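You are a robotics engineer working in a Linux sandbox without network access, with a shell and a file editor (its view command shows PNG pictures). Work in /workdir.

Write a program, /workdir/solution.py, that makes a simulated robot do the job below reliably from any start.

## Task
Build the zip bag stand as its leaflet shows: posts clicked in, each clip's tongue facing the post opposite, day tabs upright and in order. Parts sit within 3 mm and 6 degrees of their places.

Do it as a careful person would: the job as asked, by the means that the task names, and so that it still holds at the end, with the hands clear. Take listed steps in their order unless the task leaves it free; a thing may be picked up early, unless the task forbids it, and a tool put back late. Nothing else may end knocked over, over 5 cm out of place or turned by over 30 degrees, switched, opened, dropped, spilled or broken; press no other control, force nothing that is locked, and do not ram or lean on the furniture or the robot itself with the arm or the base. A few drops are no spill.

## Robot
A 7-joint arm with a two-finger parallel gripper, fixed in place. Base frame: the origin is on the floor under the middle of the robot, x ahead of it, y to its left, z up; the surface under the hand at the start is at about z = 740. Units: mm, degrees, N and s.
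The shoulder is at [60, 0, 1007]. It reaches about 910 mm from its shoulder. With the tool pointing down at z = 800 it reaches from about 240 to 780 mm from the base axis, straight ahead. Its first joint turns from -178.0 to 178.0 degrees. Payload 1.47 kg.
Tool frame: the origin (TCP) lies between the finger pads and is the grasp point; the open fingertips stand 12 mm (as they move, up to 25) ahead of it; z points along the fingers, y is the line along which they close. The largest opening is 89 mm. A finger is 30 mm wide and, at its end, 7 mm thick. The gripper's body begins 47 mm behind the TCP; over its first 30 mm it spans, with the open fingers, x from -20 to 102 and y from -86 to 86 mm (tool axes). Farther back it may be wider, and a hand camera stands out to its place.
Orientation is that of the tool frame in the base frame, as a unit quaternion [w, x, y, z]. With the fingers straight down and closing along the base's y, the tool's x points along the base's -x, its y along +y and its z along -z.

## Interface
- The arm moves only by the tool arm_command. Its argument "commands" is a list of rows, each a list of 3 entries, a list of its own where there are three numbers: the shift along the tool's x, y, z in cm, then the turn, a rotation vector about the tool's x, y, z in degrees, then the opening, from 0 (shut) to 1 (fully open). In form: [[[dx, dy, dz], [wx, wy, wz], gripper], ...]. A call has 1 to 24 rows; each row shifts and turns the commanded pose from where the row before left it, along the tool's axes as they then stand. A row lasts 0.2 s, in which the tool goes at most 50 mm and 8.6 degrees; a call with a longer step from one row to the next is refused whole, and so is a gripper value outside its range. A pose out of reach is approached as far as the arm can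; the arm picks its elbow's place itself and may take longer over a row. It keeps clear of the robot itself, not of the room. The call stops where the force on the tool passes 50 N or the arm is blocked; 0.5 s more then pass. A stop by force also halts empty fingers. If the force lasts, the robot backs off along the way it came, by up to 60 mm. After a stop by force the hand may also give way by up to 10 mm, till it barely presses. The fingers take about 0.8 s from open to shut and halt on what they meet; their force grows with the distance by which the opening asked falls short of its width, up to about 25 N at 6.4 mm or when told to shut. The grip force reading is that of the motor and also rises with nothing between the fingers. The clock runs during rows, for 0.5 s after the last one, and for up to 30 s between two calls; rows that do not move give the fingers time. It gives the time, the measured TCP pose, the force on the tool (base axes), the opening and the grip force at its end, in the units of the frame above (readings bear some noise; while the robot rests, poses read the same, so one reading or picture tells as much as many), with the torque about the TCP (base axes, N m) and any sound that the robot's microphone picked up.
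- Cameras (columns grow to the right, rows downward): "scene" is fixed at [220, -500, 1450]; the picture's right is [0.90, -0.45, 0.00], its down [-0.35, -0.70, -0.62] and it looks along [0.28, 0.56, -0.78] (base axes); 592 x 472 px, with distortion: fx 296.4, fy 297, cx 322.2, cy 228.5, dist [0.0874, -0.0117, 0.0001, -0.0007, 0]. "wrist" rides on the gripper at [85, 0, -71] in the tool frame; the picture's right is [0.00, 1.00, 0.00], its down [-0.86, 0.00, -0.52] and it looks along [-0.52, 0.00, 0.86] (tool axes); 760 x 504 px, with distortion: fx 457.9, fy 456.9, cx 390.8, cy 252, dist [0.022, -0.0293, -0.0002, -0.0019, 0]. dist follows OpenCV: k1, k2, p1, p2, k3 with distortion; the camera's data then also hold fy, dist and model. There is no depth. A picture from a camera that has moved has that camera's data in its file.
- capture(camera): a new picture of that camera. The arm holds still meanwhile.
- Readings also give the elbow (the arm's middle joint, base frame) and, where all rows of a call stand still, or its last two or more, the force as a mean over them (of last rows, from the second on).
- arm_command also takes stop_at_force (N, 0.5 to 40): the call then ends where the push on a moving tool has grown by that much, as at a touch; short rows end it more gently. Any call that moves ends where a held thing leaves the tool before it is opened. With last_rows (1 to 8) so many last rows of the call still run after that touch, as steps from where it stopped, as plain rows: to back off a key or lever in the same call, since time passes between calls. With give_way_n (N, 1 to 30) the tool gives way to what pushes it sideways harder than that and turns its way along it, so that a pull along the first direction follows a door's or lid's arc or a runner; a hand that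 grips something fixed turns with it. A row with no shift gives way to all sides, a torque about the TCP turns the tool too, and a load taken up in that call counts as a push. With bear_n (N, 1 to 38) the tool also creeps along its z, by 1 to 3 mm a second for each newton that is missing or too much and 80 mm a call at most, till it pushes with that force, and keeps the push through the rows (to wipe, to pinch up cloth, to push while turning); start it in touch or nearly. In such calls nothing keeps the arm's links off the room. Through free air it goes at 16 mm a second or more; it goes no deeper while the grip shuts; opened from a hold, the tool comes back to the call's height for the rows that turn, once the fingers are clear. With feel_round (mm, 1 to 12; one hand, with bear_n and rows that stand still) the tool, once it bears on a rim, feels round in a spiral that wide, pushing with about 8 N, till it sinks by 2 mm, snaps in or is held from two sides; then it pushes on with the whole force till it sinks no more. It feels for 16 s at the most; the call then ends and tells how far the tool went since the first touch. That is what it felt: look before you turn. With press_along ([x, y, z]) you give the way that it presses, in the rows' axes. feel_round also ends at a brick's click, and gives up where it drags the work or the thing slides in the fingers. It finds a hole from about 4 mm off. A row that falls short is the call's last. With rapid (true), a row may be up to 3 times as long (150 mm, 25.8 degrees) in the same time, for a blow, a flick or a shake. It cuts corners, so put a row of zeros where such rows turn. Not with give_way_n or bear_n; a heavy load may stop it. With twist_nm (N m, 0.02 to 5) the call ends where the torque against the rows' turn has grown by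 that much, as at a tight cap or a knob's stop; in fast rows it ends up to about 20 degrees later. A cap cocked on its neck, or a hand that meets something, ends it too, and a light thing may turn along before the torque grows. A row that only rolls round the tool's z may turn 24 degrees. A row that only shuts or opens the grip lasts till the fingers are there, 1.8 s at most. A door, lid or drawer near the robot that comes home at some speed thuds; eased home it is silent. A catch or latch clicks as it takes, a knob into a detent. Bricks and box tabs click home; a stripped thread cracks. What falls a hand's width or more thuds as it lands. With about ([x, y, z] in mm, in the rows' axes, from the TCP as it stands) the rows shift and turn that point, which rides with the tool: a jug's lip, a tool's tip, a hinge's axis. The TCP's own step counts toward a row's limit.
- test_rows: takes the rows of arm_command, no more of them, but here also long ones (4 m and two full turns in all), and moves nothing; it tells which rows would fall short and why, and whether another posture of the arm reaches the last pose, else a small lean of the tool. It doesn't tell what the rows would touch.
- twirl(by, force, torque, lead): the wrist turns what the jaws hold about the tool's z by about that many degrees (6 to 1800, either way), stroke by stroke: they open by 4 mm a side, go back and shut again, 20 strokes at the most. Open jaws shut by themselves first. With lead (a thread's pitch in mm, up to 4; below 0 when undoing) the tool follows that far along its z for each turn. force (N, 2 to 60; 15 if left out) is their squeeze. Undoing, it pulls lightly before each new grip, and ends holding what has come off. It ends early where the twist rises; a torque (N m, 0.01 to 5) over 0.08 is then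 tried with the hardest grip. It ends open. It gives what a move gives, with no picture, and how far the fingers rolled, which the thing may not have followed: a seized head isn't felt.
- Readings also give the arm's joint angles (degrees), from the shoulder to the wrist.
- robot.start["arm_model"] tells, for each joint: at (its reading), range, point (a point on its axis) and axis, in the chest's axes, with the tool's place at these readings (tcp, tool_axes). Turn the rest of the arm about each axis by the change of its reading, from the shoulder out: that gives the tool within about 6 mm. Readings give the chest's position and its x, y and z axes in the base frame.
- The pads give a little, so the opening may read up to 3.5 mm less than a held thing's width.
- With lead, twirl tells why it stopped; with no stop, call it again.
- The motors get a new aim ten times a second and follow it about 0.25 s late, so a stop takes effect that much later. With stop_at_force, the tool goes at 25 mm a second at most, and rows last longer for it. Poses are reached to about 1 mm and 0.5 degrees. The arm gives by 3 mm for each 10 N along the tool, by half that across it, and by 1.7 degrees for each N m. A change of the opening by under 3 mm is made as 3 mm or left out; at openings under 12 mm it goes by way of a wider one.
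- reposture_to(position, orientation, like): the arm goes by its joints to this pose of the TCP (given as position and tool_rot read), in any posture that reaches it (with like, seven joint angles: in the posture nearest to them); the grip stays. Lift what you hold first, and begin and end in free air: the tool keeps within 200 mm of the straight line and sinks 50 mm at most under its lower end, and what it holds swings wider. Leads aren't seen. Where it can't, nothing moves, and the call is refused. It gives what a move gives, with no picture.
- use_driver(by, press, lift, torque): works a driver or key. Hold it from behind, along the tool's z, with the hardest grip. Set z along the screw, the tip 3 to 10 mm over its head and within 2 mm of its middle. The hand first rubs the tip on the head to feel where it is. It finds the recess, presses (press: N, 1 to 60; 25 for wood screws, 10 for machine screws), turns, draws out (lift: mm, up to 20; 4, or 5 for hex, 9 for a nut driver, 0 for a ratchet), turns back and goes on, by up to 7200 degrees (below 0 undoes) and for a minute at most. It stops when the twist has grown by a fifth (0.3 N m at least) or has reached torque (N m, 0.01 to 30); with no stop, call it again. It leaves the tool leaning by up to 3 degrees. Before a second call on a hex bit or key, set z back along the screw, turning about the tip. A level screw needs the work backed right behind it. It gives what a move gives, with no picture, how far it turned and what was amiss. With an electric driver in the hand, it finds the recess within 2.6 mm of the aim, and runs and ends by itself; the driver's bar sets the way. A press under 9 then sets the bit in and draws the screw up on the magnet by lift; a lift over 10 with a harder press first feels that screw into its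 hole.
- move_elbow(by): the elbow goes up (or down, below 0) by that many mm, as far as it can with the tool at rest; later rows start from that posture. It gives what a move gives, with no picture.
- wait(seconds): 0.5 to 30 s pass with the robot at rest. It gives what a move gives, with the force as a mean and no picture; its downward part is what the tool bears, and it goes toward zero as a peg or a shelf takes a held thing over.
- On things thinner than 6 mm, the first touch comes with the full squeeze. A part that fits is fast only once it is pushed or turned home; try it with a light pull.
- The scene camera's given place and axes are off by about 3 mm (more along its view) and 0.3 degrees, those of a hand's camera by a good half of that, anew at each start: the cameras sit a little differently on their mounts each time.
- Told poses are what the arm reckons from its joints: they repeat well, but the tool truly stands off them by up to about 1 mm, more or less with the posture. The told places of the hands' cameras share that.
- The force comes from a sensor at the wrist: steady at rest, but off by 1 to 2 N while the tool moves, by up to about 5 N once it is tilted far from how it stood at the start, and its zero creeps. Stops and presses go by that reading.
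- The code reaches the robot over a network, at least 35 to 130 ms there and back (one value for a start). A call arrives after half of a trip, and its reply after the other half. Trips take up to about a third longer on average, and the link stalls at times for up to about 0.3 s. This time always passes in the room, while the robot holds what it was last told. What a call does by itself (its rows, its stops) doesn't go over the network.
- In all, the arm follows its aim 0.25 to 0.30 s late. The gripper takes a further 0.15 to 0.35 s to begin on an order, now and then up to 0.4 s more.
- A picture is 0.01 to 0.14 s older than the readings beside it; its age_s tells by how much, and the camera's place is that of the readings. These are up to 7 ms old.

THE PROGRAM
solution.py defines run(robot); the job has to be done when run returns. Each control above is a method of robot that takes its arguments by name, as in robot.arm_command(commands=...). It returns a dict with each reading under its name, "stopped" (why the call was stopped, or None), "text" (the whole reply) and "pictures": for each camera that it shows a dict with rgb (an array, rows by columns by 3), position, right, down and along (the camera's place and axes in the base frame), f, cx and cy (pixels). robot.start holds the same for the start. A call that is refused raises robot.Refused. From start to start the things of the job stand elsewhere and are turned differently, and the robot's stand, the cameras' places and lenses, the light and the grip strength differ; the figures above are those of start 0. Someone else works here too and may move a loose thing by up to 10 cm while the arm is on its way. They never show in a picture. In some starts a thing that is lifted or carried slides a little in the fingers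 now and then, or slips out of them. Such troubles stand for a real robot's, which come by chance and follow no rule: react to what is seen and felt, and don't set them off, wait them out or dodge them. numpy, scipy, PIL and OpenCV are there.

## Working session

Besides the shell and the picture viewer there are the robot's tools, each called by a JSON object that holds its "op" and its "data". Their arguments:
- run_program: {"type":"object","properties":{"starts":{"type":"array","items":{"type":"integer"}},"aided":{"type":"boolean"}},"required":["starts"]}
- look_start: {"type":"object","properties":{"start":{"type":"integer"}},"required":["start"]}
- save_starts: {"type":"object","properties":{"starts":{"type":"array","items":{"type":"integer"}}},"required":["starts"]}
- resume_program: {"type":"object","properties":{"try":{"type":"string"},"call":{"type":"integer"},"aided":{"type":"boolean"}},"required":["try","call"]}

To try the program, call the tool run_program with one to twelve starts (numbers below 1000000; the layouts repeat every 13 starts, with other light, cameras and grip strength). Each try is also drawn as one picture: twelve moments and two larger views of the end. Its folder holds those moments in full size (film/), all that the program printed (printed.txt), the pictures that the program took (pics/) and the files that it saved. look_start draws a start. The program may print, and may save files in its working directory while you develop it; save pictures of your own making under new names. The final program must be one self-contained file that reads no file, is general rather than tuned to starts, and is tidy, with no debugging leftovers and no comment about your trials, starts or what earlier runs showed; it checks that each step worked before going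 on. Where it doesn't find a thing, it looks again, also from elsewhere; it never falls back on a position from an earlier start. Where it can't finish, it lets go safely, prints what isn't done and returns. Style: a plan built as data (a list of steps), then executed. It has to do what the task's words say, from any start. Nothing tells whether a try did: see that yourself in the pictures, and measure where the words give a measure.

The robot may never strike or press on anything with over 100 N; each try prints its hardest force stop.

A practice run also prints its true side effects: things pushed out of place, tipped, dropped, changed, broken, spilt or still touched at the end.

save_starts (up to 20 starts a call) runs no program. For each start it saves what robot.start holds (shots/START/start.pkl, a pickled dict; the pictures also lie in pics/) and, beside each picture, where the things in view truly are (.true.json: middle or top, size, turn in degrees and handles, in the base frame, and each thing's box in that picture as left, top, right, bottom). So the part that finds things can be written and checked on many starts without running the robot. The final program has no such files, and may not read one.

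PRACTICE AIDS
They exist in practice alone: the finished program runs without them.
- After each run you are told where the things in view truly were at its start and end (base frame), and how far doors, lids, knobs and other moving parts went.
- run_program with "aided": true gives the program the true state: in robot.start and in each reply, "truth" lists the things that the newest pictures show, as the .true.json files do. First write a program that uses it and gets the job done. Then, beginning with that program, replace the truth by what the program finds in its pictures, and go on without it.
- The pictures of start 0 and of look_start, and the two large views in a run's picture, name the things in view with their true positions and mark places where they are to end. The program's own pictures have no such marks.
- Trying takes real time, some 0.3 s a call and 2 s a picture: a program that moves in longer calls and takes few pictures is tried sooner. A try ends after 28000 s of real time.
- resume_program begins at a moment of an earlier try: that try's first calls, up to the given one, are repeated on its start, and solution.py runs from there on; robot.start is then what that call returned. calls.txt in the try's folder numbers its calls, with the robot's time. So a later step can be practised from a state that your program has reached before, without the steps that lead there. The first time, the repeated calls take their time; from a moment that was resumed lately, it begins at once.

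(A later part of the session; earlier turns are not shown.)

```bash
cd /workdir; cat src/30_vision.py
```

```text
# ---------------------------------------------------------------- vision

HUES = {"green": (132, 38), "yellow": (52, 17), "red": (3, 18), "blue": (212, 22), "wood": (36, 17)}
RESTING = np.array([20, 20, 1, 0.4, 0.4, 10])
UPRIGHT = np.array([20, 20, 1, 0.2, 0.2, 10])
LEVEL = np.array([20, 20, 0.005, 0.002, 0.002, 10])
ERROR_SPREAD = np.array([0.035] * 7 + [1.5] * 3 + [0.2] * 3)
Match = namedtuple("Match", "pose support")


def tinted(rgb, tint):
    """Which colours are of the given tint; white and grey stand for all that have no strong hue."""
    hsv = cv2.cvtColor(np.float32(rgb).reshape(-1, 1, 3), cv2.COLOR_RGB2HSV).reshape(rgb.shape)
    if tint not in HUES:
        return hsv[..., 1] < 0.4
    hue, play = HUES[tint]
    return (np.abs((hsv[..., 0] - hue + 180) % 360 - 180) < play) & (hsv[..., 1] > 0.27)


def lookup(image, pixels, fill=0):
    """An image's values at a table of pixel positions."""
    return cv2.remap(image, np.float32(pixels), None, cv2.INTER_LINEAR, borderValue=(fill,) * 4)


class View:
    """A picture of the hand camera, freed of distortion."""

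    def __init__(self, picture, blockers, sway, errors):
        """blockers are the blocks that ride with the tool; sway is how the tool moves with each joint."""
        axes = Rotation.from_matrix(np.array([picture["right"], picture["down"], picture["along"]]).T).as_matrix()
        self.told, self.blockers, self.sway = frame(picture["position"], axes) @ inverse(CAMERA), blockers, sway
        self.correct(errors)
        self.lens = np.array([[picture["f"], 0, picture["cx"]], [0, picture.get("fy", picture["f"]), picture["cy"]], [0, 0, 1]])
        self.size = picture["rgb"].shape[1::-1]
        maps = cv2.initUndistortRectifyMap(self.lens, np.float64(picture.get("dist", [0] * 5)), None, self.lens, self.size, cv2.CV_32FC1)
        self.rgb = cv2.GaussianBlur(cv2.remap(picture["rgb"], *maps, cv2.INTER_CUBIC, borderMode=cv2.BORDER_REPLICATE), (0, 0), 0.7)
        self.grain = np.median(np.linalg.norm(np.diff(np.float32(self.rgb[::4]), axis=1), axis=2))
        self.clear = np.zeros(self.size[::-1], np.uint8)
        self.clear[5:-5, 5:-5] = 1
        for outline in self.project(placed(self.tool, blockers)):
            hull = cv2.convexHull(np.int32(np.clip(outline, -8000, 8000)))
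            cv2.polylines(cv2.fillConvexPoly(self.clear, hull, 0), [hull], True, 0, 30)
        self.edge_field = None

    def correct(self, errors):
        """Sets the tool's and the camera's poses from the errors of the seven joints and of the camera's mount."""
        self.tool = self.told @ twist(self.sway @ errors[:7])
        self.pose = self.tool @ CAMERA @ twist(errors[7:])

    @property
    def eye(self):
        return self.pose[:3, 3]

    @property
    def matrix(self):
        return self.lens @ inverse(self.pose)[:3]

    def project(self, points):
        pixels = (points - self.eye) @ self.pose[:3, :3] @ self.lens.T
        return pixels[..., :2] / np.maximum(pixels[..., 2:], 1)

    def rays(self, pixels):
        return np.c_[pixels, np.ones(len(pixels))] @ inverse(self.lens).T @ self.pose[:3, :3].T

    def frames(self, points, border=6):
        pixels = self.project(points)
        return ((pixels > border) & (pixels < np.subtract(self.size, border))).all(-1)

    def shows(self, points, solids):
        """Which points lie in the picture and behind neither the blocks nor the fingers."""
        shown = self.frames(points)
        if shown.any():
            solids = np.vstack([solids, placed(self.tool, self.blockers)])
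            pixels, outlines = self.project(points[shown]), self.project(solids)
            across = ((outlines.max(1) > pixels.min(0)) & (outlines.min(1) < pixels.max(0))).all(1)
            shown[shown] = ~hidden(self.eye, points[shown], solids[across])
        return shown

    def edges(self):
        """The edge pixels, and for each the doubled heading of a level edge there, weighted by its strength."""
        slopes = np.stack([cv2.Sobel(self.rgb, cv2.CV_16S, *order) for order in ((1, 0), (0, 1))])
        floor = 8 * (1 + self.grain)
        rows, columns = np.nonzero(cv2.Canny(*slopes, floor, 1.6 * floor, L2gradient=True) & self.clear)
        slopes = np.float32(slopes[:, rows, columns])
        slopes = slopes[:, np.arange(len(rows)), np.linalg.norm(slopes, axis=0).argmax(1)].T
        pixels = np.c_[columns, rows]
        normals = np.c_[slopes, -dot(slopes, pixels)] @ self.lens @ self.pose[:3, :3].T
        doubled = 2 * np.arctan2(normals[:, 1], normals[:, 0])
        strength = np.minimum(1, np.linalg.norm(slopes, axis=1) / (2 * floor))
        return pixels, np.c_[np.cos(doubled), np.sin(doubled)] * strength[:, None]

    @property
    def field(self):
        """The edges' headings as a smooth image of bytes, with 128 for zero."""
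        if self.edge_field is None:
            pixels, headings = self.edges()
            field = np.zeros(self.size[::-1] + (2,), np.float32)
            field[pixels[:, 1], pixels[:, 0]] = headings
            field = 3.3 * cv2.GaussianBlur(field, (0, 0), 1.2)
            self.edge_field = np.uint8(128.5 + 127 * field / np.maximum(1, np.linalg.norm(field, axis=2, keepdims=True)))
        return self.edge_field

    def nearest_edges(self, pixels, tangents, reach):
        """For each pixel, the offset across its tangent to the best edge within reach, and that edge's weight."""
        steps = np.arange(-2 * round(reach) - 3, 2 * round(reach) + 4) / 2
        lines = pixels[:, None] + steps[:, None] * (tangents[:, None, ::-1] * [-1, 1])
        before, middle, after = (np.float32(lookup(self.rgb, lines + shift * tangents[:, None])) for shift in (-1.5, 0, 1.5))
        profile = (before + middle + after) / 3
        across = np.linalg.norm(profile[:, 2:] - profile[:, :-2], axis=2)
        left, here, right = across[:, :-2], across[:, 1:-1], across[:, 2:]
        floor = 1.5 + self.grain
        peaks = (here >= left) & (here > right) & (here > floor) & (np.linalg.norm(after - before, axis=2)[:, 2:-2] < 1.3 * here)
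        merit = peaks * np.sqrt(np.minimum(here, 40)) * np.exp(-(steps[2:-2] / reach) ** 2)
        best = np.arange(len(pixels)), merit.argmax(1)
        nudge = (left - right)[best] / np.minimum((left - 2 * here + right)[best], -1e-6)
        return steps[2:-2][best[1]] + np.clip(nudge, -1, 1) / 4, peaks[best] * np.minimum(1, here[best] / (4 * floor))

    def compare(self, points, tangents, reach):
        """The offsets from edge points to the picture's edges, their weights and their slopes in space.

        They count in pixels, or in half millimetres where those are larger.
        """
        matrix, pixels = self.matrix, self.project(points)
        depths = points @ matrix[2, :3] + matrix[2, 3]
        slopes = (matrix[:2, :3] - pixels[:, :, None] * matrix[2, :3]) / depths[:, None, None]
        along = unit(dot(slopes, tangents[:, None]))
        offsets, weights = self.nearest_edges(pixels, along, max(2, reach * self.lens[0, 0] / np.median(depths)))
        slopes = along[:, :1] * slopes[:, 1] - along[:, 1:] * slopes[:, 0]
        grain = np.maximum(1, 0.5 * np.linalg.norm(slopes, axis=1))
        return offsets / grain, weights, slopes / grain[:, None]


def levers(slopes, points, pivot):
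    """How the offsets change as the points are shifted along a pivot's axes and turned about them."""
    return np.hstack([slopes @ pivot[:3, :3], np.radians(np.cross(points - pivot[:3, 3], slopes)) @ pivot[:3, :3]])


def robust_step(slopes, offsets, weights, softness, so_far, spread):
    """The least-squares step that discounts stray offsets and keeps the whole change within its spread."""
    step = np.zeros(len(spread))
    for _ in range(5):
        weighted = slopes.T * (weights / (1 + ((offsets - slopes @ step.astype(slopes.dtype)) / softness) ** 2))
        step = np.linalg.solve(weighted @ slopes + np.diag(2.0 / spread ** 2), weighted @ offsets - 2 * so_far / spread ** 2)
    return step


def sightings(shape, pose, views, others):
    """The views that show a shape, each with the indices of the edge samples shown and which of them must stand out."""
    seen, points, solids = [], placed(pose, shape.edges), np.vstack([placed(pose, shape.solids), others])
    for view in views:
        shown = np.nonzero(view.shows(points, solids))[0]
        facing = dot(shape.sides[shown], (placed(inverse(pose), view.eye[None]) - shape.edges[shown])[:, None]) > 0
        outline = shape.marked[shown] | (facing[:, 0] != facing[:, 1])
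        if outline.sum() >= 6:
            seen.append((view, shown, outline))
    return seen


def fit(shape, pose, views, others=NO_SOLIDS, spread=RESTING, axes=np.eye(3), reaches=(4, 2.5, 1.5, 1)):
    """Moves a pose till the shape's edges lie on the pictures' edges.

    spread is how far it is expected to shift along the axes and turn about them. The match's support
    is the share of the shape's outline that the pictures confirm, with its short edges counting for more.
    """
    change = np.zeros(6)
    for stage, reach in enumerate(reaches):
        if stage % 2 == 0:
            seen = sightings(shape, pose, views, others)
        if not seen:
            return Match(pose, 0.0)
        rows = []
        for view, shown, outline in seen:
            points = placed(pose, shape.edges[shown])
            offsets, weights, slopes = view.compare(points, turned(pose, shape.tangents[shown]), reach)
            rows.append((levers(slopes, points, frame(pose[:3, 3], axes)), offsets, weights, outline, shown))
        slopes, offsets, weights, outline, shown = (np.concatenate(column) for column in zip(*rows))
        step = robust_step(slopes, offsets, weights * np.where(outline, 1, 0.5), 0.45 * reach, change, spread)
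        pose, change = moved(pose, step, axes), change + step
    hits = (np.abs(offsets - slopes @ step) < 1.2) & (weights > 0)
    direction = np.abs(shape.tangents[shown]).argmax(1)
    counts, confirmed = np.bincount(direction, outline), np.bincount(direction, outline & hits)
    return Match(pose, np.average(confirmed / (counts + 1), weights=np.sqrt(counts)))


def calibrate(things, views, errors, reaches):
    """Adjusts the things' poses and the errors of the joints and the camera's mount till all views agree."""
    spread = np.concatenate([ERROR_SPREAD] + [LEVEL if thing.shape is BASE else RESTING for thing in things])
    change = np.r_[errors, np.zeros(6 * len(things))]
    for stage, reach in enumerate(reaches):
        if stage % 2 == 0:
            seen = [sightings(thing.shape, thing.pose, views, NO_SOLIDS) for thing in things]
        rows = []
        for index, thing in enumerate(things):
            for view, shown, outline in seen[index]:
                some = shown[outline][::3]
                points = placed(thing.pose, thing.shape.edges[some])
                offsets, weights, slopes = view.compare(points, turned(thing.pose, thing.shape.tangents[some]), reach)
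                block = np.zeros((len(points), len(spread)), np.float32)
                block[:, :13] = -np.hstack([levers(slopes, points, view.tool) @ view.sway, levers(slopes, points, view.pose)])
                block[:, 13 + 6 * index:19 + 6 * index] = levers(slopes, points, frame(thing.place))
                rows.append((block, np.float32(offsets), np.float32(weights)))
        step = robust_step(*(np.concatenate(column) for column in zip(*rows)), 0.45 * reach, change, spread)
        change = change + step
        for thing, motion in zip(things, step[13:].reshape(-1, 6)):
            thing.pose = moved(thing.pose, motion)
        for view in views:
            view.correct(change[:13])
    return change[:13]


def colouring(shape, pose, views, others=NO_SOLIDS):
    """The share of the shape's plain faces that show its tint, and how bright its dark faces are beside them."""
    points, normals = placed(pose, shape.patches), turned(pose, shape.patch_normals)
    plain, dimness = [np.zeros(1)], []
    for view in views:
        shown = dot(normals, unit(view.eye - points)) > 0.3
        shown[shown] = view.shows(points[shown], np.vstack([placed(pose, shape.solids), others]))
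        if shown.any():
            rgb, dark = lookup(view.rgb, view.project(points[shown])[None])[0], shape.patch_dark[shown]
            plain.append(tinted(rgb, shape.tint)[~dark])
            if dark.sum() > 2 and (~dark).sum() > 2:
                dimness.append(rgb[dark].max(1).mean() / (1 + np.median(rgb[~dark].max(1))))
    return np.concatenate(plain).mean(), np.median(dimness) if dimness else np.nan


class Sheet:
    """The views laid flat on a level plane and averaged, so that only edges at that height stay sharp."""

    def __init__(self, views, height, area, step=1.5):
        low, high = area
        self.low, self.step = low, step
        size = np.int32((high - low) / step) + 1
        total = np.zeros((size[1], size[0], 6), np.float32)
        for view in views:
            reach = 0.85 * (view.eye[2] - height)
            first = np.clip(np.int32((view.eye[:2] - reach - low) / step), 0, size)
            last = np.clip(np.int32((view.eye[:2] + reach - low) / step), 0, size)
            if (last > first).all():
                corner = low + first * step
                warp = view.matrix @ [[step, 0, corner[0]], [0, step, corner[1]], [0, 0, height], [0, 0, 1]]
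                field, rgb, clear = (cv2.warpPerspective(image, warp, tuple(map(int, last - first)), flags=cv2.INTER_LINEAR | cv2.WARP_INVERSE_MAP)
                                     for image in (view.field, view.rgb, view.clear))
                x, y = (np.float32(corner[k] + step * np.arange(last[k] - first[k]) - view.eye[k]) / reach for k in (0, 1))
                weight = clear * np.maximum(0, 1 - x ** 2 - y[:, None] ** 2, dtype=np.float32)
                total[first[1]:last[1], first[0]:last[0]] += np.dstack([np.float32(field) / 127 - 128 / 127, rgb, clear]) * weight[..., None]
        self.weight = total[..., 5]
        self.field, self.rgb = total[..., :2] / (total[..., 5:] + 0.8), total[..., 2:5] / (total[..., 5:] + 1e-6)

    def at(self, image, points):
        cells = np.clip(np.int32((points[..., :2] - self.low) / self.step + 0.5), 0, np.subtract(image.shape[1::-1], 1))
        return image[cells[..., 1], cells[..., 0]]


def proposals(shape, rest, views, area, count, taken=NO_SOLIDS):
    """Likely poses of a shape that lies as in the rest pose, in an area and outside the taken blocks; the best first."""
    points, tangents = placed(rest, shape.edges), turned(rest, shape.tangents)
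    upper = (turned(rest, shape.sides)[..., 2].max(1) > 0.9) & (points[:, 2] > points[:, 2].max() - 6.5)
    points, tangents = points[upper], tangents[upper]
    headings = np.arctan2(tangents[:, 1], tangents[:, 0]) + np.pi / 2
    sheet = Sheet(views, np.median(points[:, 2]), area)
    field = cv2.GaussianBlur(sheet.field, (0, 0), 0.8)
    strength = np.linalg.norm(field, axis=2)
    patches = placed(rest, shape.patches)[(turned(rest, shape.patch_normals)[:, 2] > 0.9) & ~shape.patch_dark]
    patches = patches[np.linspace(0, len(patches) - 1, 9).astype(int)]
    coloured = cv2.dilate(np.uint8(tinted(sheet.rgb, shape.tint)), np.ones((9, 9)))
    rows, columns = np.nonzero((strength > 0.2) & (cv2.dilate(coloured, np.ones((7, 7))) > 0))
    spots = np.c_[sheet.low + np.c_[columns, rows] * sheet.step, np.zeros(len(rows))]
    across = np.arctan2(field[rows, columns, 1], field[rows, columns, 0]) / 2

    def best(poses, samples, kept):
        some = np.linspace(0, len(points) - 1, samples).astype(int)
        doubled = 2 * (headings[some] + np.arctan2(poses[:, 1, 0], poses[:, 0, 0])[:, None])
        scores = dot(sheet.at(field, placed(poses, points[some])), np.stack([np.cos(doubled), np.sin(doubled)], -1)).mean(1)
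        order = np.argsort(-scores)[:kept]
        return poses[order[scores[order] > 0.1]]

    likely = []
    for anchor, flip in itertools.product(np.linspace(0, len(points) - 1, 4).astype(int), (0, 180)):
        poses = frame(spots, rotation(Z, np.degrees(across - headings[anchor]) + flip)) @ frame(-points[anchor] * [1, 1, 0])
        likely.append(best(poses[sheet.at(coloured, placed(poses, patches)).mean(1) > 0.5], 12, 600))
    poses = best(np.vstack(likely), 100, 4000)
    poses, chosen = poses @ rest, []
    poses = poses[outside(poses[:, :3, 3], taken) > 5]
    while len(poses) and len(chosen) < count:
        chosen.append(poses[0])
        poses = poses[apart(poses, poses[0])[0] > np.clip(shape.radius / 4, 12, 20)]
    return chosen


def edge_cloud(views):
    """The points in space at which several views agree on an edge."""
    found = []
    for index, view in enumerate(views):
        others = sorted((other for other in views if np.linalg.norm(other.eye - view.eye) > 40),
                        key=lambda other: np.linalg.norm(other.eye - view.eye))[:11]
        pixels, headings = view.edges()
        some = np.random.default_rng(index).permutation(len(pixels))[:4500]
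        rays, headings = view.rays(pixels[some]), np.float32(unit(headings[some]))
        steep = rays[:, 2] < -0.5
        rays, headings = rays[steep] / -rays[steep, 2:], headings[steep]
        if len(others) < 3 or not len(rays):
            continue
        nearness = np.linspace(1, 2.1, 130, dtype=np.float32) / np.float32(view.eye[2] - TABLE + 6)
        agreement, witnesses = np.zeros((2, len(rays), len(nearness)), np.float32)
        for other in others:
            start, way = np.float32(other.matrix @ np.r_[view.eye, 1]), np.float32(rays @ other.matrix[:, :3].T)
            u, v, w = (way[:, k, None] + start[k] * nearness for k in range(3))
            spots = np.dstack([u / w, v / w])
            bearing = 2 * np.arctan2(*(other.eye - view.eye)[1::-1])
            crosswise = np.float32(np.sqrt(0.51 + 0.49 * headings @ [[np.cos(bearing)], [np.sin(bearing)]]))
            field, weight = np.float32(lookup(other.field, spots, 128)) - 128, lookup(other.clear, spots) * crosswise
            agreement += weight * np.clip((field[..., 0] * headings[:, :1] + field[..., 1] * headings[:, 1:]) / 100, 0, 1)
            witnesses += weight
        score = agreement / (witnesses + 1)
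        best = score.argmax(1)
        rival = np.where(np.abs(np.arange(len(nearness)) - best[:, None]) > 5, score, 0).max(1)
        sure = (score.max(1) > 0.6) & (score.max(1) - rival > 0.14)
        found.append(np.c_[view.eye + rays[sure] / nearness[best[sure], None], np.full(sure.sum(), index)])
    points = np.vstack(found + [np.zeros((0, 4))])
    distances, neighbours = cKDTree(points[:, :3]).query(points[:, :3], 8, distance_upper_bound=4)
    seconded = (np.isfinite(distances) & (np.r_[points[:, 3], 0][neighbours] != points[:, 3:])).sum(1) >= 2
    return points[seconded, :3]


def strays(shape, cloud, count):
    """Likely poses of a shape that may lie in any way, by how well its upper edges run through a cloud; the best first."""
    chance, tree = np.random.default_rng(0), cKDTree(cloud)

    def nearness(points):
        return np.maximum(0, 1 - (tree.query(points, distance_upper_bound=4)[0] / 4) ** 2)

    def along(origins, ways):
        across = unit(np.cross(ways, chance.normal(size=ways.shape)))
        return frame(origins, np.stack([ways, across, np.cross(ways, across)], -1))

    def best(poses, samples, kept):
        some = np.linspace(0, len(shape.edges) - 1, samples).astype(int)
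        poses = poses[placed(poses, shape.edges[some])[..., 2].min(1) > TABLE - 4]
        upper = (shape.sides[some] @ poses[:, None, 2, :3, None]).max((2, 3)) > 0.3
        return poses[np.argsort(-(nearness(placed(poses, shape.edges[some])) * upper).sum(1))[:kept]]

    def distinct(poses, kept):
        chosen = []
        while len(poses) and len(chosen) < kept:
            chosen.append(poses[0])
            poses = poses[np.linalg.norm(placed(poses, shape.corners) - placed(poses[0], shape.corners), axis=2).max(1) > 8]
        return chosen

    lines = cloud[chance.integers(len(cloud), size=(150000, 2))]
    lengths = np.linalg.norm(lines[:, 1] - lines[:, 0], axis=1)
    lines = lines[(lengths > min(0.6 * shape.radius, 30)) & (lengths < 1.6 * shape.radius)]
    lines = lines[nearness(np.linspace(lines[:, 0], lines[:, 1], 6, axis=1)[:, 1:-1]).min(1, initial=1) > 0.7]
    if not len(lines):
        return []
    lines, samples = lines[chance.integers(len(lines), size=30000)], chance.integers(len(shape.edges), size=30000)
    poses = along(lines.mean(1), unit(lines[:, 1] - lines[:, 0])) @ inverse(along(shape.edges[samples], shape.tangents[samples]))
    polished = []
    for pose in distinct(best(best(poses, 24, 1500), 90, 300), 4 * count):
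        for size in (3, 2, 1.3, 0.8):
            nudges = chance.normal(0, size, (60, 6)) * np.repeat([0.7, 40 / shape.radius], 3) * (np.arange(60) > 0)[:, None]
            pose = np.vstack([best(pose @ twist(nudges), 90, 1), pose[None]])[0]
        polished.append(pose)
    return distinct(best(np.array(polished), 150, 4 * count), count) if polished else []
```

```bash
cd /workdir; cat src/40_world.py src/50_arm.py
```

```text
# ---------------------------------------------------------------- what is known of the table

KIT = {BASE: 1, RACK: 1, RAIL: 2, POST: 6, CLIP: 6, MON: 1, TUE: 1, WED: 1, HOLDER: 1}
USUAL_RESTS = {POST: [(0, 0), (1, 0), (1, 8), (2, 0)], MON: [(0, 6)], TUE: [(0, 6)], WED: [(0, 6)]}
WORKSPACE = np.array([[200.0, -800.0], [1100.0, 700.0]])
MAST = np.array([-100.0, 170.0])
ROBOT_BODY = np.array([(x + radius * np.cos(a), y + radius * np.sin(a), z)
                       for x, y, radius, top in ((60, 0, 95, 1080), (*MAST, 70, 1560))
                       for a, z in grid(np.arange(0, 6.2, 0.2), range(740, top, 20))])


class Thing:
    """One of the kit's things. Once it is built in, seat is its pose in the base's frame."""

    def __init__(self, shape, pose):
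        self.shape, self.pose, self.seat = shape, pose, None
        self.failed_grasps = []

    @property
    def place(self):
        return self.pose[:3, 3]

    @property
    def solids(self):
        return placed(self.pose, self.shape.solids)


class Assembly:
    """The base with the parts that are built in, as one shape to fit."""

    def __init__(self, parts):
        members = [(BASE, SAME)] + [(part.shape, part.seat) for part in parts]
        for name, carry in (("solids", placed), ("edges", placed), ("tangents", turned), ("sides", turned)):
            setattr(self, name, np.vstack([carry(seat, getattr(shape, name)) for shape, seat in members]))
        self.marked = np.concatenate([shape.marked for shape, _ in members])


class Obstacles:
    """Points to keep clear of, above a floor."""

    def __init__(self, points, floor):
        self.tree, self.floor = cKDTree(points, balanced_tree=False, compact_nodes=False), floor

    def gap(self, centres, radii, enough):
        """The least gap between each set of spheres and the points, up to the gap that is enough."""
        gaps = np.full(centres.shape[:-1], float(enough))
        for radius in np.unique(radii):
            some = radii == radius
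            gaps[..., some] = self.tree.query(centres[..., some, :], distance_upper_bound=radius + enough)[0] - radius
        return gaps.min(-1, initial=enough)

    def room(self, centres, radii, enough):
        """The same, with the floor counted in."""
        return np.minimum(self.gap(centres, radii, enough), (centres[..., 2] - radii).min(-1) - self.floor)


def within(points, area):
    return ((points[..., :2] >= area[0]) & (points[..., :2] <= area[1])).all(-1)


def views_of(pose, views, count=8):
    framing = [view for view in views if view.frames(pose[:3, 3], 15)]
    return sorted(framing, key=lambda view: np.linalg.norm(view.eye - pose[:3, 3]))[:count]


def overlap(shape, pose, thing):
    """The share of a shape's surface that would lie within another thing."""
    return (outside(placed(inverse(thing.pose) @ pose, shape.skin[::5]), thing.shape.solids) < 0.7).mean()


class World:
    """The kit's things, the edges of all other things, and the walls."""

    def __init__(self):
        self.things, self.clutter, self.walls = [], np.zeros((0, 3)), np.zeros((0, 3))
        self.floor = TABLE + 160

    def all(self, shape):
        return [thing for thing in self.things if thing.shape is shape]

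    @property
    def base(self):
        return self.all(BASE)[0]

    @property
    def built(self):
        return [thing for thing in self.things if thing.seat is not None]

    def loose(self, shape):
        return [thing for thing in self.all(shape) if thing.seat is None]

    def lies_on_base(self, thing):
        skin = placed(inverse(self.base.pose) @ thing.pose, thing.shape.skin)
        return (outside(skin * [1, 1, 0] + Z, BASE.solids[:1]) < 0).any()

    def move_base(self, pose):
        self.base.pose = pose
        for part in self.built:
            part.pose = pose @ part.seat

    def solids(self, near, without=()):
        """The blocks of the things that might hide a pose from the camera."""
        return np.vstack([NO_SOLIDS] + [thing.solids for thing in self.things if thing not in without
                                        and np.linalg.norm(thing.place - near[:3, 3]) < thing.shape.radius + 170])

    def obstacles(self, without=()):
        skins = [placed(thing.pose, thing.shape.skin) for thing in self.things if thing not in without]
        tops = np.unique(np.round(self.clutter / [4, 4, 12]), axis=0) * [4, 4, 12]
        beneath = np.unique(np.vstack([tops - depth * Z for depth in range(12, 300, 12)]), axis=0)
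        return Obstacles(np.vstack([ROBOT_BODY, self.walls, self.clutter, beneath[beneath[:, 2] > TABLE], *skins]), self.floor)

    def map_walls(self, views):
        """Fences the table off where the green wall or the unseen begins, and wider at the height of sills."""
        sheet = Sheet(views, TABLE, WORKSPACE, step=5)
        greenness = (sheet.rgb[..., 1] - sheet.rgb[..., ::2].max(2)) / (sheet.rgb.mean(2) + 5)
        green = ndimage.binary_opening(greenness > np.median(greenness[sheet.weight > 0]) + 0.13, np.ones((3, 3)))
        patches, count = ndimage.label(green)
        wall = green & (np.bincount(patches.ravel(), minlength=count + 1)[patches] > 300)
        regions, _ = ndimage.label((sheet.weight > 0) & ~wall)
        table = ndimage.binary_fill_holes(regions == np.bincount(regions[regions > 0]).argmax())
        inset = ndimage.distance_transform_edt(table | (np.arange(table.shape[1]) < 24) & table[:, 24:25]) * sheet.step
        fence = []
        for distance, heights in ((0, range(740, 980, 20)), (40, range(980, 1400, 20))):
            rows, columns = np.nonzero((inset > distance) & (inset <= distance + sheet.step))
            fence += [np.c_[sheet.low + np.c_[columns, rows][::2] * sheet.step, np.full(len(rows), height)[::2]] for height in heights]
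        self.walls = np.vstack(fence)

    def recognise(self, shape, pose, views, without=(), spread=RESTING, loyalty=0.0):
        """Fits a shape near a pose, each way round that it might lie; the other ways must be better by the loyalty.

        The match's support is zero where the colours deny it.
        """
        views, others = views_of(pose, views), self.solids(pose, without)
        height = np.ptp(placed(pose, shape.corners)[:, 2])
        best = Match(pose, 0.0)
        for index, double in enumerate(shape.doubles):
            if abs(np.ptp(placed(pose @ double, shape.corners)[:, 2]) - height) < 4:
                match = fit(shape, pose @ double, views, others, spread)
                if match.support < 0.3 and index == 0:
                    break
                tipped = shape is CLIP and abs((pose @ double)[2, 2] - pose[2, 2]) > 0.5
                merit = match.support - loyalty * bool(index) - 0.1 * tipped
                if merit > max(0.4, best.support):
                    share, dimness = colouring(shape, match.pose, views, others)
                    merit -= 2 * np.nan_to_num(np.clip(dimness - 0.8, 0, 0.2))
                    if share > (0.3 if shape.tint in HUES else 0.6) and merit > best.support:
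                        best = Match(match.pose, merit)
        return best

    def admit(self, shape, poses, views):
        """Takes in the best of the poses that the views confirm, till the kit's number is reached."""
        matches = [self.recognise(shape, pose, views) for pose in poses]
        for match in sorted(matches, key=lambda match: -match.support):
            if match.support > (0.52 if shape.widths else 0.42) and len(self.all(shape)) < KIT[shape]:
                if all(overlap(shape, match.pose, thing) < 0.3 for thing in self.all(shape)):
                    self.things.append(Thing(shape, match.pose))

    def find_base(self, views, area):
        """Finds the base anew, with all that is built on it."""
        poses = [thing.pose for thing in self.all(BASE)] + proposals(BASE, raised(SAME, TABLE), views, area, 4)
        assembly = Assembly(self.built)
        matches = [fit(assembly, pose @ turn, views_of(pose, views, 12), spread=LEVEL, reaches=(7, 4, 2.5, 2))
                   for pose in poses for turn in BASE.doubles]
        best = max(matches, key=lambda match: match.support, default=Match(SAME, 0))
        if best.support > 0.4:
            self.things += [] if self.all(BASE) else [Thing(BASE, best.pose)]
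            self.move_base(best.pose)
        return best.support > 0.4

    def find_parts(self, views, area, carried=None):
        """Replaces the loose things known in an area by those that the views show."""
        earlier = [thing for thing in self.things if thing.seat is None and thing.shape is not BASE
                   and thing is not carried and within(thing.place, area)]
        self.things = [thing for thing in self.things if thing not in earlier]
        wider = np.clip(area + [[-100], [100]], *WORKSPACE)
        for shape, count in KIT.items():
            self.admit(shape, [thing.pose for thing in earlier if thing.shape is shape], views)
            for rest, height in USUAL_RESTS.get(shape, [(0, 0)]):
                if len(self.all(shape)) < count:
                    taken = np.vstack([NO_SOLIDS] + [thing.solids for thing in self.all(shape) if thing is not carried])
                    self.admit(shape, proposals(shape, raised(shape.rests[rest], TABLE + height), views, wider, 2 * count + 4, taken), views)

    def find_clutter(self, views, area, carried=None):
        """Replaces the clutter known in an area by what the views show."""
        cloud = edge_cloud(views)
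        cloud = cloud[within(cloud, area) & (cloud[:, 2] > TABLE + 8)]
        cloud = self.foreign(np.vstack([self.clutter[~within(self.clutter, area)], cloud]), carried)
        self.clutter = cloud[cKDTree(cloud).query_ball_point(cloud, 12, return_length=True) >= 14]
        self.floor = TABLE

    def foreign(self, points, carried=None):
        """The points that belong to none of the kit's things."""
        for thing in self.things:
            if thing is not carried and len(points):
                skin = placed(thing.pose, thing.shape.skin)
                distances, nearest = cKDTree(skin[:, :2]).query(points[:, :2], distance_upper_bound=7)
                points = points[(distances > 6) | ((points[:, 2] > skin[:, 2].max() + 9) & (thing.shape is not BASE))]
        return points


# ---------------------------------------------------------------- the arm

class Setback(Exception):
    """Something did not go as planned. The step may be tried again, after a new look around the place if one is given."""

    def __init__(self, reason, place=None):
        super().__init__(reason)
        self.place = place


class NoWay(Setback):
    """The arm cannot get to a pose."""


def told_pose(reading):
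    return frame(reading["position"], Rotation.from_quat(np.roll(reading["tool_rot"], -1)).as_matrix())


def angle_about(axis, start, end):
    return np.degrees(np.arctan2(np.cross(start, end) @ axis, dot(start, end) - (start @ axis) * (end @ axis)))


def two_turns(outer, inner, start, end, side):
    """The angles about two square axes that carry one vector into another; side picks one of two ways."""
    a, b = (end @ outer)[..., None], (start @ inner)[..., None]
    between = a * outer + b * inner + side[:, None] * np.sqrt(dot(end, end)[..., None] - a ** 2 - b ** 2 + 0j) * np.cross(outer, inner)
    between = np.where(between.imag == 0, between.real, np.nan)
    return angle_about(outer, between, end), angle_about(inner, start, between)


class Kinematics:
    """The arm's joints, from the model that the robot tells."""

    LINK_SHARES, LINK_RADII = np.linspace(0, 1, 6)[:, None], np.array([58.0, 58, 58, 64, 64, 64])

    def __init__(self, start):
        model = start["arm_model"]
        chest = frame(start["chest position"], np.array(start["chest axes"]).T)
        self.zero, self.tool = np.array(model["at"]), told_pose(start)
        self.points, self.axes = placed(chest, np.array(model["point"])), unit(turned(chest, np.array(model["axis"])))
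        self.shoulder, self.elbow, self.wrist = self.points[[1, 3, 5]]
        self.low, self.high = np.array(model["range"], float).T + [[4], [-4]]
        self.low[3], self.high[3], self.low[5], self.high[5] = 30, 166, -45, 135
        self.missed = []
        self.span = np.linalg.norm(placed(self.joint(3, self.low[3] - self.zero[3]), self.wrist[None]) - self.shoulder)

    def joint(self, index, change):
        axes = rotation(self.axes[index], change)
        return frame(self.points[index] - axes @ self.points[index], axes)

    def chain(self, postures):
        return list(itertools.accumulate((self.joint(k, postures[..., k] - self.zero[k]) for k in range(7)), np.matmul))

    def sway(self, posture):
        """How the tool shifts and turns, in its own axes, for a degree more in each joint."""
        chain = np.array(self.chain(posture))
        chain = inverse(chain[6] @ self.tool) @ chain
        points, axes = placed(chain, self.points[:, None])[:, 0], turned(chain, self.axes[:, None])[:, 0]
        return np.hstack([np.radians(np.cross(points, axes)), axes]).T

    def forward(self, postures):
        """The tool's poses, and the centres of spheres along the forearm from wrist to elbow."""
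        chain = self.chain(postures)
        wrist, elbow = placed(chain[5], self.wrist[None]), placed(chain[3], self.elbow[None])
        return chain[6] @ self.tool, wrist + self.LINK_SHARES * (elbow - wrist)

    def in_reach(self, poses):
        wrist = placed(inverse(self.tool), self.wrist[None])[0]
        shoulder = turned(np.swapaxes(poses, -1, -2), (self.shoulder - poses[..., :3, 3])[..., None, :])[..., 0, :]
        return np.hypot(np.hypot(shoulder[..., 0], shoulder[..., 1]) - np.hypot(*wrist[:2]), shoulder[..., 2] - wrist[2]) < self.span

    @np.errstate(invalid="ignore")
    def postures(self, pose):
        """The postures that reach a pose, in closed form for each whole degree of the last joint."""
        axes, last = self.axes, np.arange(self.low[6], self.high[6]) - self.zero[6]
        chain = pose @ inverse(self.tool) @ self.joint(6, -last)
        reach = placed(chain, self.wrist[None])[:, 0] - self.shoulder
        picks = grid(np.nonzero(np.linalg.norm(reach, axis=1) < self.span)[0], (-1, 1), (-1, 1)).reshape(-1, 3)
        chain, reach, last = (values[picks[:, 0].astype(int)] for values in (chain[:, :3, :3], reach, last))
        fore, upper = self.wrist - self.elbow, self.shoulder - self.elbow
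        bend = angle_about(axes[3], fore, upper)
        cosine = (fore @ fore + upper @ upper - dot(reach, reach)) / (2 * np.linalg.norm(fore) * np.linalg.norm(upper))
        elbow = bend - np.sign(bend) * np.degrees(np.arccos(cosine))
        bent = rotation(axes[3], elbow)
        wrist = two_turns(axes[4], axes[5], (reach[:, None] @ chain)[:, 0], fore - upper @ bent, picks[:, 1])
        rest = chain @ np.swapaxes(bent @ rotation(axes[4], wrist[0]) @ rotation(axes[5], wrist[1]), 1, 2)
        shoulder = two_turns(axes[0], axes[1], axes[2], rest @ axes[2], picks[:, 2])
        roll = np.swapaxes(rotation(axes[0], shoulder[0]) @ rotation(axes[1], shoulder[1]), 1, 2) @ rest
        changes = np.stack([*shoulder, angle_about(axes[2], axes[3], roll @ axes[3]), elbow, *wrist, last], 1)
        postures = (changes + self.zero + 180) % 360 - 180
        return postures[((postures >= self.low) & (postures <= self.high)).all(1)]

    def strain(self, postures):
        """How awkward postures are: near the joints' limits, rolled, missed before, or with the elbow ill placed."""
        margins = np.minimum(postures - self.low, self.high - postures)
        elbow = self.forward(postures)[1][:, -1]
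        return (np.maximum(0, 1 - margins / 18) ** 2 @ [3, 3, 3, 2, 3, 2, 3] + np.abs(postures[:, [2, 4]]).sum(1) / 250
                + sum(2 * (np.abs(postures - missed).max(1) < 20) for missed in self.missed[-6:])
                + np.maximum(0, 1250 - elbow[:, 2]) / 150 + 50 * (elbow[:, 2] < 1000) + np.maximum(0, 10 - elbow[:, 0]) / 25
                + np.maximum(0, 210 - np.linalg.norm(elbow[:, :2] - MAST, axis=1)) / 25)

    def column(self, pose, lift, obstacles, near):
        """The best posture at a height over a pose from which the tool can go straight down to it, and its cost."""
        upper, lower = self.postures(raised(pose, lift)), self.postures(pose)
        if len(upper) and len(lower):
            steps, nearest = cKDTree(lower).query(upper)
            costs = (self.strain(upper) + self.strain(lower)[nearest]) / 2 + (steps / 50) ** 2 + np.abs(upper - near).max(1) / 300
            for index in np.argsort(costs)[:60:4]:
                links = self.forward(np.array([upper[index], lower[nearest[index]]]))[1]
                if costs[index] < 12 and obstacles.room(links, self.LINK_RADII, 12).min() >= 12:
                    return upper[index], costs[index]
        return None, np.inf


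class Arm:
    """Moves the robot, and keeps track of the pose that it was last told to hold."""

    HOME = np.array([430.0, 0.0])

    def __init__(self, robot):
        self.robot, self.reading, self.kinematics = robot, robot.start, Kinematics(robot.start)
        self.errors = np.zeros(13)
        self.told_aim, self.opening = told_pose(self.reading), min(self.width, WIDEST)

    def error(self, posture):
        """How the tool truly stands, seen from its told pose."""
        return twist(self.kinematics.sway(posture) @ self.errors[:7])

    @property
    def pose(self):
        return told_pose(self.reading) @ self.error(self.joints)

    @property
    def aim(self):
        return self.told_aim @ self.error(self.joints)

    @property
    def joints(self):
        return np.array(self.reading["joint angles"], float)

    @property
    def width(self):
        return self.reading["width"]

    def view(self, held=NO_SOLIDS):
        """Takes a picture. Later moves count from the camera's told place, which takes the arm's sag out of them."""
        picture = self.robot.capture(camera="wrist")["pictures"]["wrist"]
        view = View(picture, np.vstack([fingers(self.width), held]), self.kinematics.sway(self.joints), self.errors)
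        self.told_aim = view.told
        return view

    def grip(self, width):
        self.opening = float(np.clip(width, 0, WIDEST))
        self.reading = self.robot.arm_command(commands=[[[0, 0, 0], [0, 0, 0], self.opening / WIDEST]])

    def glide(self, target, stride=40, **guard):
        """Goes straight to a pose by strides. Returns the sounds heard; a stop leaves the aim where the tool got to."""
        start, target = self.told_aim, target @ inverse(self.error(self.joints))
        way = target[:3, 3] - start[:3, 3]
        turn = Rotation.from_matrix(start[:3, :3].T @ target[:3, :3]).as_rotvec(degrees=True)
        count = int(max(np.linalg.norm(way) / stride, np.linalg.norm(turn) / 7)) + 1
        rows = [[(way @ start[:3, :3] @ rotation(turn, np.linalg.norm(turn) * k / count) / count / 10).tolist(),
                 (turn / count).tolist(), self.opening / WIDEST] for k in range(count)]
        rows += [] if guard else [[[0, 0, 0], [0, 0, 0], self.opening / WIDEST]]
        self.told_aim, heard = target, ""
        for first in range(0, len(rows), 24):
            self.reading = self.robot.arm_command(commands=rows[first:first + 24], **guard)
            heard += str(self.reading.get("heard", ""))
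            if self.reading["stopped"]:
                here = told_pose(self.reading)
                share = (here[:3, 3] - start[:3, 3]) @ way / max(way @ way, 1e-9)
                self.told_aim = frame(start[:3, 3] + share * way, target[:3, :3]) if guard else here
                break
        return heard

    def reach(self, target, stride=40):
        """Glides to a pose in free air and tells whether the tool got there."""
        for _ in range(2):
            self.glide(target, stride)
            distance, angle = apart(self.pose, target)
            if self.reading["stopped"] or (distance < 2.5 and angle < 1.5):
                return not self.reading["stopped"]
            self.told_aim = told_pose(self.reading)
        return False

    def feel(self, target, force=4, stride=3):
        """Glides slowly towards a pose till something pushes back, and tells how far short of it the tool is."""
        self.glide(target, stride, stop_at_force=force)
        return apart(self.pose, target)[0]

    def feel_round(self, radius, force):
        """Bears down on a rim and feels round in a spiral till the tool sinks."""
        self.reading = self.robot.arm_command(commands=[[[0, 0, 0], [0, 0, 0], self.opening / WIDEST]], bear_n=force,
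                                              feel_round=radius, press_along=(-self.told_aim[2, :3]).tolist())
        self.told_aim = frame(self.reading["position"], self.told_aim[:3, :3])

    def relax(self, lift=0.3):
        """Takes the strain off the tool where it stands."""
        self.glide(raised(self.pose, lift))

    def room(self, postures, body, obstacles):
        """How much room the hand's spheres and the forearm have in each posture."""
        poses, links = self.kinematics.forward(postures)
        return obstacles.room(np.concatenate([placed(poses, body[0]), links], -2), np.r_[body[1], Kinematics.LINK_RADII], 30)

    def clear_way(self, start, end, body, obstacles, margin):
        """Whether the straight way between two postures keeps a margin; near its ends it may be as close as they are."""
        poses, links = self.kinematics.forward(np.linspace(start, end, 9))
        length = np.linalg.norm(np.diff(np.concatenate([placed(poses, body[0]), links], 1), axis=0), axis=2).max(1).sum()
        count = int(length / 12) + 3
        room, growth = self.room(np.linspace(start, end, count), body, obstacles), 0.1 * np.linspace(0, length, count) - 3
        return (room >= np.minimum(margin, np.minimum(room[0] + growth, room[-1] + growth[::-1]))).all()

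    def waypoints(self, posture, body, obstacles):
        """Postures with room to spare above a posture and towards the middle of the workspace."""
        pose = self.kinematics.forward(posture)[0]
        inward = np.r_[unit(self.HOME - pose[:2, 3]), 0]
        for up, back in ((60, 0), (130, 0), (10, 60), (50, 50), (30, 140), (120, 110), (220, 60), (200, 220)):
            options = self.kinematics.postures(frame(up * Z + back * inward) @ pose)
            if len(options):
                option = options[(np.linalg.norm(options - posture, axis=1) + 10 * self.kinematics.strain(options)).argmin()]
                if self.room(option, body, obstacles) > 16:
                    yield option

    def route(self, goal, body, obstacles):
        """The shortest chain of postures from here to the goal whose legs are all clear, by the widest margin that serves."""
        start = self.joints
        if self.clear_way(start, goal, body, obstacles, 28):
            return [goal]
        nodes = [node for near in (start, goal, (start + goal) / 2) for node in self.waypoints(near, body, obstacles)]
        nodes = np.array([start, goal] + nodes)
        for margin in (28, 16, 8):
            lengths = np.linalg.norm((nodes[:, None] - nodes) * [1.5, 2, 1, 1.5, 0.7, 1, 0.4], axis=2) + 15
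            checked = set()
            while (previous := csgraph.dijkstra(lengths, indices=0, return_predecessors=True)[1])[1] >= 0:
                path = [1]
                while path[0] != 0:
                    path.insert(0, previous[path[0]])
                for leg in zip(path, path[1:]):
                    if leg not in checked and not self.clear_way(*nodes[list(leg)], body, obstacles, margin):
                        lengths[leg] = lengths[leg[::-1]] = 0
                        break
                    checked.add(leg)
                else:
                    return list(nodes[path[1:]])
        raise NoWay("there is no clear way")

    def follow(self, start, end):
        """Goes from one posture to another by the joints, and tells whether it got there.

        The way is halved where the tool would swing wide, sink or sway, or where the robot refuses it.
        """
        poses = self.kinematics.forward(np.linspace(start, end, 13))[0]
        places, pointing = poses[:, :3, 3], poses[:, :3, 2]
        swing = np.linalg.norm(places - np.linspace(places[0], places[-1], 13), axis=1).max()
        sway = np.ptp(np.degrees(np.arccos(np.clip(pointing @ pointing[[0, -1]].T, -1, 1))).sum(1))
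        short = np.abs(end - start).max() < 12
        if short or (swing < 110 and sway < 14 and places[:, 2].min() > places[[0, -1], 2].min() - 25):
            jumped = self.jump(poses[-1], end)
            if jumped or short:
                return (jumped or self.reach(poses[-1], 15)) and np.abs(self.joints - end).max() < 25
        return self.follow(start, (start + end) / 2) and self.follow((start + end) / 2, end)

    def jump(self, target, posture):
        """Has the robot go to a pose by its joints, and tells whether it agreed to."""
        target = target @ inverse(self.error(posture))
        quaternion = np.roll(Rotation.from_matrix(target[:3, :3]).as_quat(), 1)
        try:
            self.reading = self.robot.reposture_to(position=target[:3, 3].tolist(), orientation=quaternion.tolist(),
                                                   like=posture.tolist())
        except self.robot.Refused:
            return False
        self.told_aim = told_pose(self.reading) if self.reading["stopped"] else target
        if self.reading["stopped"]:
            raise Setback(self.reading["stopped"], self.pose[:3, 3])
        return True

    def travel(self, pose, lift, body, obstacles):
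        """Goes by the joints and around the obstacles to a height over a pose, from where it can go straight down."""
        for _ in range(4):
            posture, _ = self.kinematics.column(pose, lift, obstacles, self.joints)
            if posture is None:
                raise NoWay("the place is out of reach")
            path = [self.joints] + self.route(posture, body, obstacles)
            if all(self.follow(*leg) for leg in zip(path, path[1:])):
                return
            if self.reading["stopped"]:
                raise Setback(self.reading["stopped"], self.pose[:3, 3])
            self.kinematics.missed.append(posture)
        raise NoWay("the arm finds no way there")
```

```bash
cd /workdir; cat src/60_grasp.py
```

```text
# ---------------------------------------------------------------- grasps

HOVER, CLEARING = 70, 100
COSTLIEST = 40
DEPTHS = (5, 7.5, 10, 14, 21, 34, 48)
MISFITS = sorted(itertools.product((0, -15, 15, -30, 30, -42, 42), (0, -7, 7, -14, 14)), key=lambda misfit: abs(misfit[0]) + 2 * abs(misfit[1]))
Grasp = namedtuple("Grasp", "thing pick hold goal width opening cost")


def holds(shape, pose, axis, fineness):
    """The tool's poses, in a part's frame, at which the pads hold the part across one of its axes.

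    The part lies at the given pose. The middles of the pads' contacts and the holds' costs come with them.
    """
    width, closing = shape.widths[axis], np.eye(3)[axis]
    upward = np.abs(pose[2, :3]).argmax()
    down = -np.eye(3)[upward] * np.sign(pose[2, upward])
    level = frame(axes=np.array([np.cross(closing, down), closing, down]).T)
    solids, skin = placed(inverse(level), shape.solids), placed(inverse(level), shape.skin)
    face = grid(spaced(skin[:, 0].min(), skin[:, 0].max(), 1.5), [0], spaced(skin[:, 2].min(), skin[:, 2].max(), 1.5))
    face = face[(outside(face + (width / 2 - 0.3) * Y, solids) < 0) & (outside(face + (width / 2 + 0.3) * Y, solids) > 0)]
    offsets = np.linspace(face[:, 0].min() - 8, face[:, 0].max() + 8, 16 * fineness + 1)
    tilt, offset, depth = grid(np.linspace(-75, 75, 10 * fineness + 1), offsets, DEPTHS).T

    def tool():
        height = face[:, 2].min() + depth - 15 * np.abs(np.sin(np.radians(tilt)))
        return frame(np.c_[offset, 0 * offset, height]) @ spin(Y, tilt) @ frame(-fingertip(width) * Z)

    lowest = placed(pose @ level @ tool(), fingers(width)[:2].reshape(-1, 3))[..., 2].min(1)
    depth = depth - np.maximum(0, max(TABLE, placed(pose, shape.corners)[:, 2].min()) + 1.5 - lowest) / abs(pose[2, upward])
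    tilt, offset, depth = np.unique(np.round(np.c_[tilt, offset, depth], 2), axis=0).T
    tools = tool()

    def between_pads(points, margin):
        x, _, z = np.moveaxis(np.float32(placed(inverse(tools), points)), -1, 0)
        return (np.abs(x) < 15 + margin) & (z < fingertip(width) + margin) & (z > fingertip(width) - 36 - 4 * margin)

    touched = between_pads(face, 0)
    area = 1.5 ** 2 * touched.sum(1)
    contacts = touched @ face / np.maximum(1, touched.sum(1, keepdims=True))
    usable = (area > 70) & ~between_pads(skin[np.abs(skin[:, 1]) > width / 2 + 0.5], 3).any(1)
    lever = np.linalg.norm(contacts, axis=1) / (shape.radius + 15)
    costs = (130 / (area + 1)) ** 2 + 2 * lever ** 2 + (0.0 if axis == next(iter(shape.widths)) else 1.5)
    tools, contacts, costs = level @ tools[usable], placed(level, contacts[usable]), costs[usable]
    tools, contacts, costs = np.vstack([tools, tools @ HALF_TURN]), np.vstack([contacts, contacts]), np.r_[costs, costs]
    costs += (62 / np.linalg.norm(((tools @ CAMERA)[:, :3, 3] - contacts)[:, :2], axis=1)) ** 4
    centres, radii = balls(hand(width)[8:])
    free = Obstacles(shape.skin, -np.inf).gap(placed(tools, centres), radii, 4) >= 4
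    return tools[free], contacts[free], costs[free]


def lean(tools):
    """What it costs that the fingers do not point straight down."""
    return (np.degrees(np.arccos(np.clip(-tools[..., 2, 2], -1, 1))) / 55) ** 4


def crowding(tools, width, *obstacles):
    """What it costs that the hand has little room; infinite where it has none."""
    centres, radii = balls(hand(width))
    spheres = placed(tools, centres)
    room = np.min([some.gap(spheres[:, radii < 7], radii[radii < 7], 6) for some in obstacles], axis=0)
    room = np.minimum(room, obstacles[0].room(spheres[:, radii >= 7], radii[radii >= 7], 12) / 2)
    return np.where(room > 0.3, ((6 - room) / 3) ** 2, np.inf)


def way_up_is_free(tool, width, lift, obstacles):
    centres, radii = balls(hand(width))
    return obstacles.gap(placed(raised(tool, np.arange(6.0, lift + 6, 6)), centres), radii, 1).min() > 0.2


def placings(tools, width, goals, obstacles, kinematics):
    """For the holds that can set a part at one of the goal poses: the hold's index, the goal and the cost."""
    hold, goal = np.int32(grid(range(len(tools)), range(len(goals))).reshape(-1, 2)).T
    puts = goals[goal] @ tools[hold]
    costs = np.where((puts[:, 2, 2] < -0.2) & kinematics.in_reach(raised(puts, CLEARING)), lean(puts), np.inf)
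    costs[placed(puts, fingers(width)[:2].reshape(-1, 3))[..., 2].min(1, initial=np.inf) < TABLE + 1] = np.inf
    for opening in (width + 10, width):
        some = np.isfinite(costs)
        costs[some] += crowding(puts[some], opening, obstacles) / 2
    some = np.isfinite(costs)
    return hold[some], goals[goal[some]], costs[some]


def plan_grasp(thing, goals, world, arm, limit=COSTLIEST, fineness=1):
    """The cheapest grasp, under the limit, that takes a part from where it lies to one of the goal poses."""
    shape, pose, kinematics, best = thing.shape, thing.pose, arm.kinematics, None
    others, own = world.obstacles([thing]), Obstacles(placed(pose, shape.skin), TABLE)
    centres, radii = balls(shape.solids)
    free = others.tree.query(placed(pose, centres))[0] > radii + 2
    for axis, width in shape.widths.items():
        if abs(pose[2, axis]) > 0.5:
            continue
        tools, contacts, hold_costs = holds(shape, pose, axis, fineness)
        hold, goal, put_costs = placings(tools, width, goals, others, kinematics)
        tools, pivots, costs = tools[hold], frame(placed(pose, contacts[hold])), hold_costs[hold] + put_costs
        if shape in TABS and pose[2, 2] > 0.9:
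            costs += 3 * (goal[:, :3, 1] @ pose[:3, 1] < 0)
        for (skew, roll), gap in itertools.product(MISFITS, (7, 3)):
            opening = width / np.cos(np.radians(skew)) + 36 * np.tan(np.radians(abs(skew))) + 14 * np.tan(np.radians(abs(roll))) + 2 * gap
            settled = pivots @ spin(Z, skew) @ spin(np.cross(pose[:3, axis], Z), roll) @ inverse(pivots) @ pose
            picks = settled @ tools
            tips = np.vstack([fingers(width)[:2], fingers(min(opening, WIDEST))[:2]]).reshape(-1, 3)
            rise = np.maximum(0, TABLE + 1.3 - placed(picks, tips)[..., 2].min(1, initial=np.inf))
            picks = raised(picks, rise)
            totals = costs + lean(picks) + rise / 3 + (abs(skew) / 15 + abs(roll) / 5 + 1.5 * bool(skew) + bool(roll))
            for tried in thing.failed_grasps:
                distance, angle = apart(picks, tried)
                totals += 4 * ((distance < 15) & (angle < 20))
            some = np.nonzero((totals < limit) & (rise < 6) & (opening < WIDEST) & kinematics.in_reach(raised(picks, HOVER)))[0]
            if skew or roll:
                some = some[others.gap(placed(settled[some], centres[free]), radii[free], 1) > 0]
            totals[some] += crowding(picks[some], opening, others, own)
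            some = some[totals[some] < limit]
            totals[some] += crowding(picks[some], width, others) / 4
            for index in some[np.argsort(totals[some])][:12]:
                put, total = goal[index] @ tools[index], totals[index]
                if total < limit and way_up_is_free(picks[index], opening, HOVER, others) and way_up_is_free(put, width + 10, CLEARING, others):
                    posture, strain = kinematics.column(picks[index], HOVER, others, arm.joints)
                    if total + strain < limit + 1:
                        total += strain + kinematics.column(put, CLEARING, others, posture)[1] - 2
                        if total < limit:
                            best = Grasp(thing, picks[index], inverse(settled[index]) @ picks[index], goal[index], width, opening, total)
                            limit = total - 0.2
    return best
```

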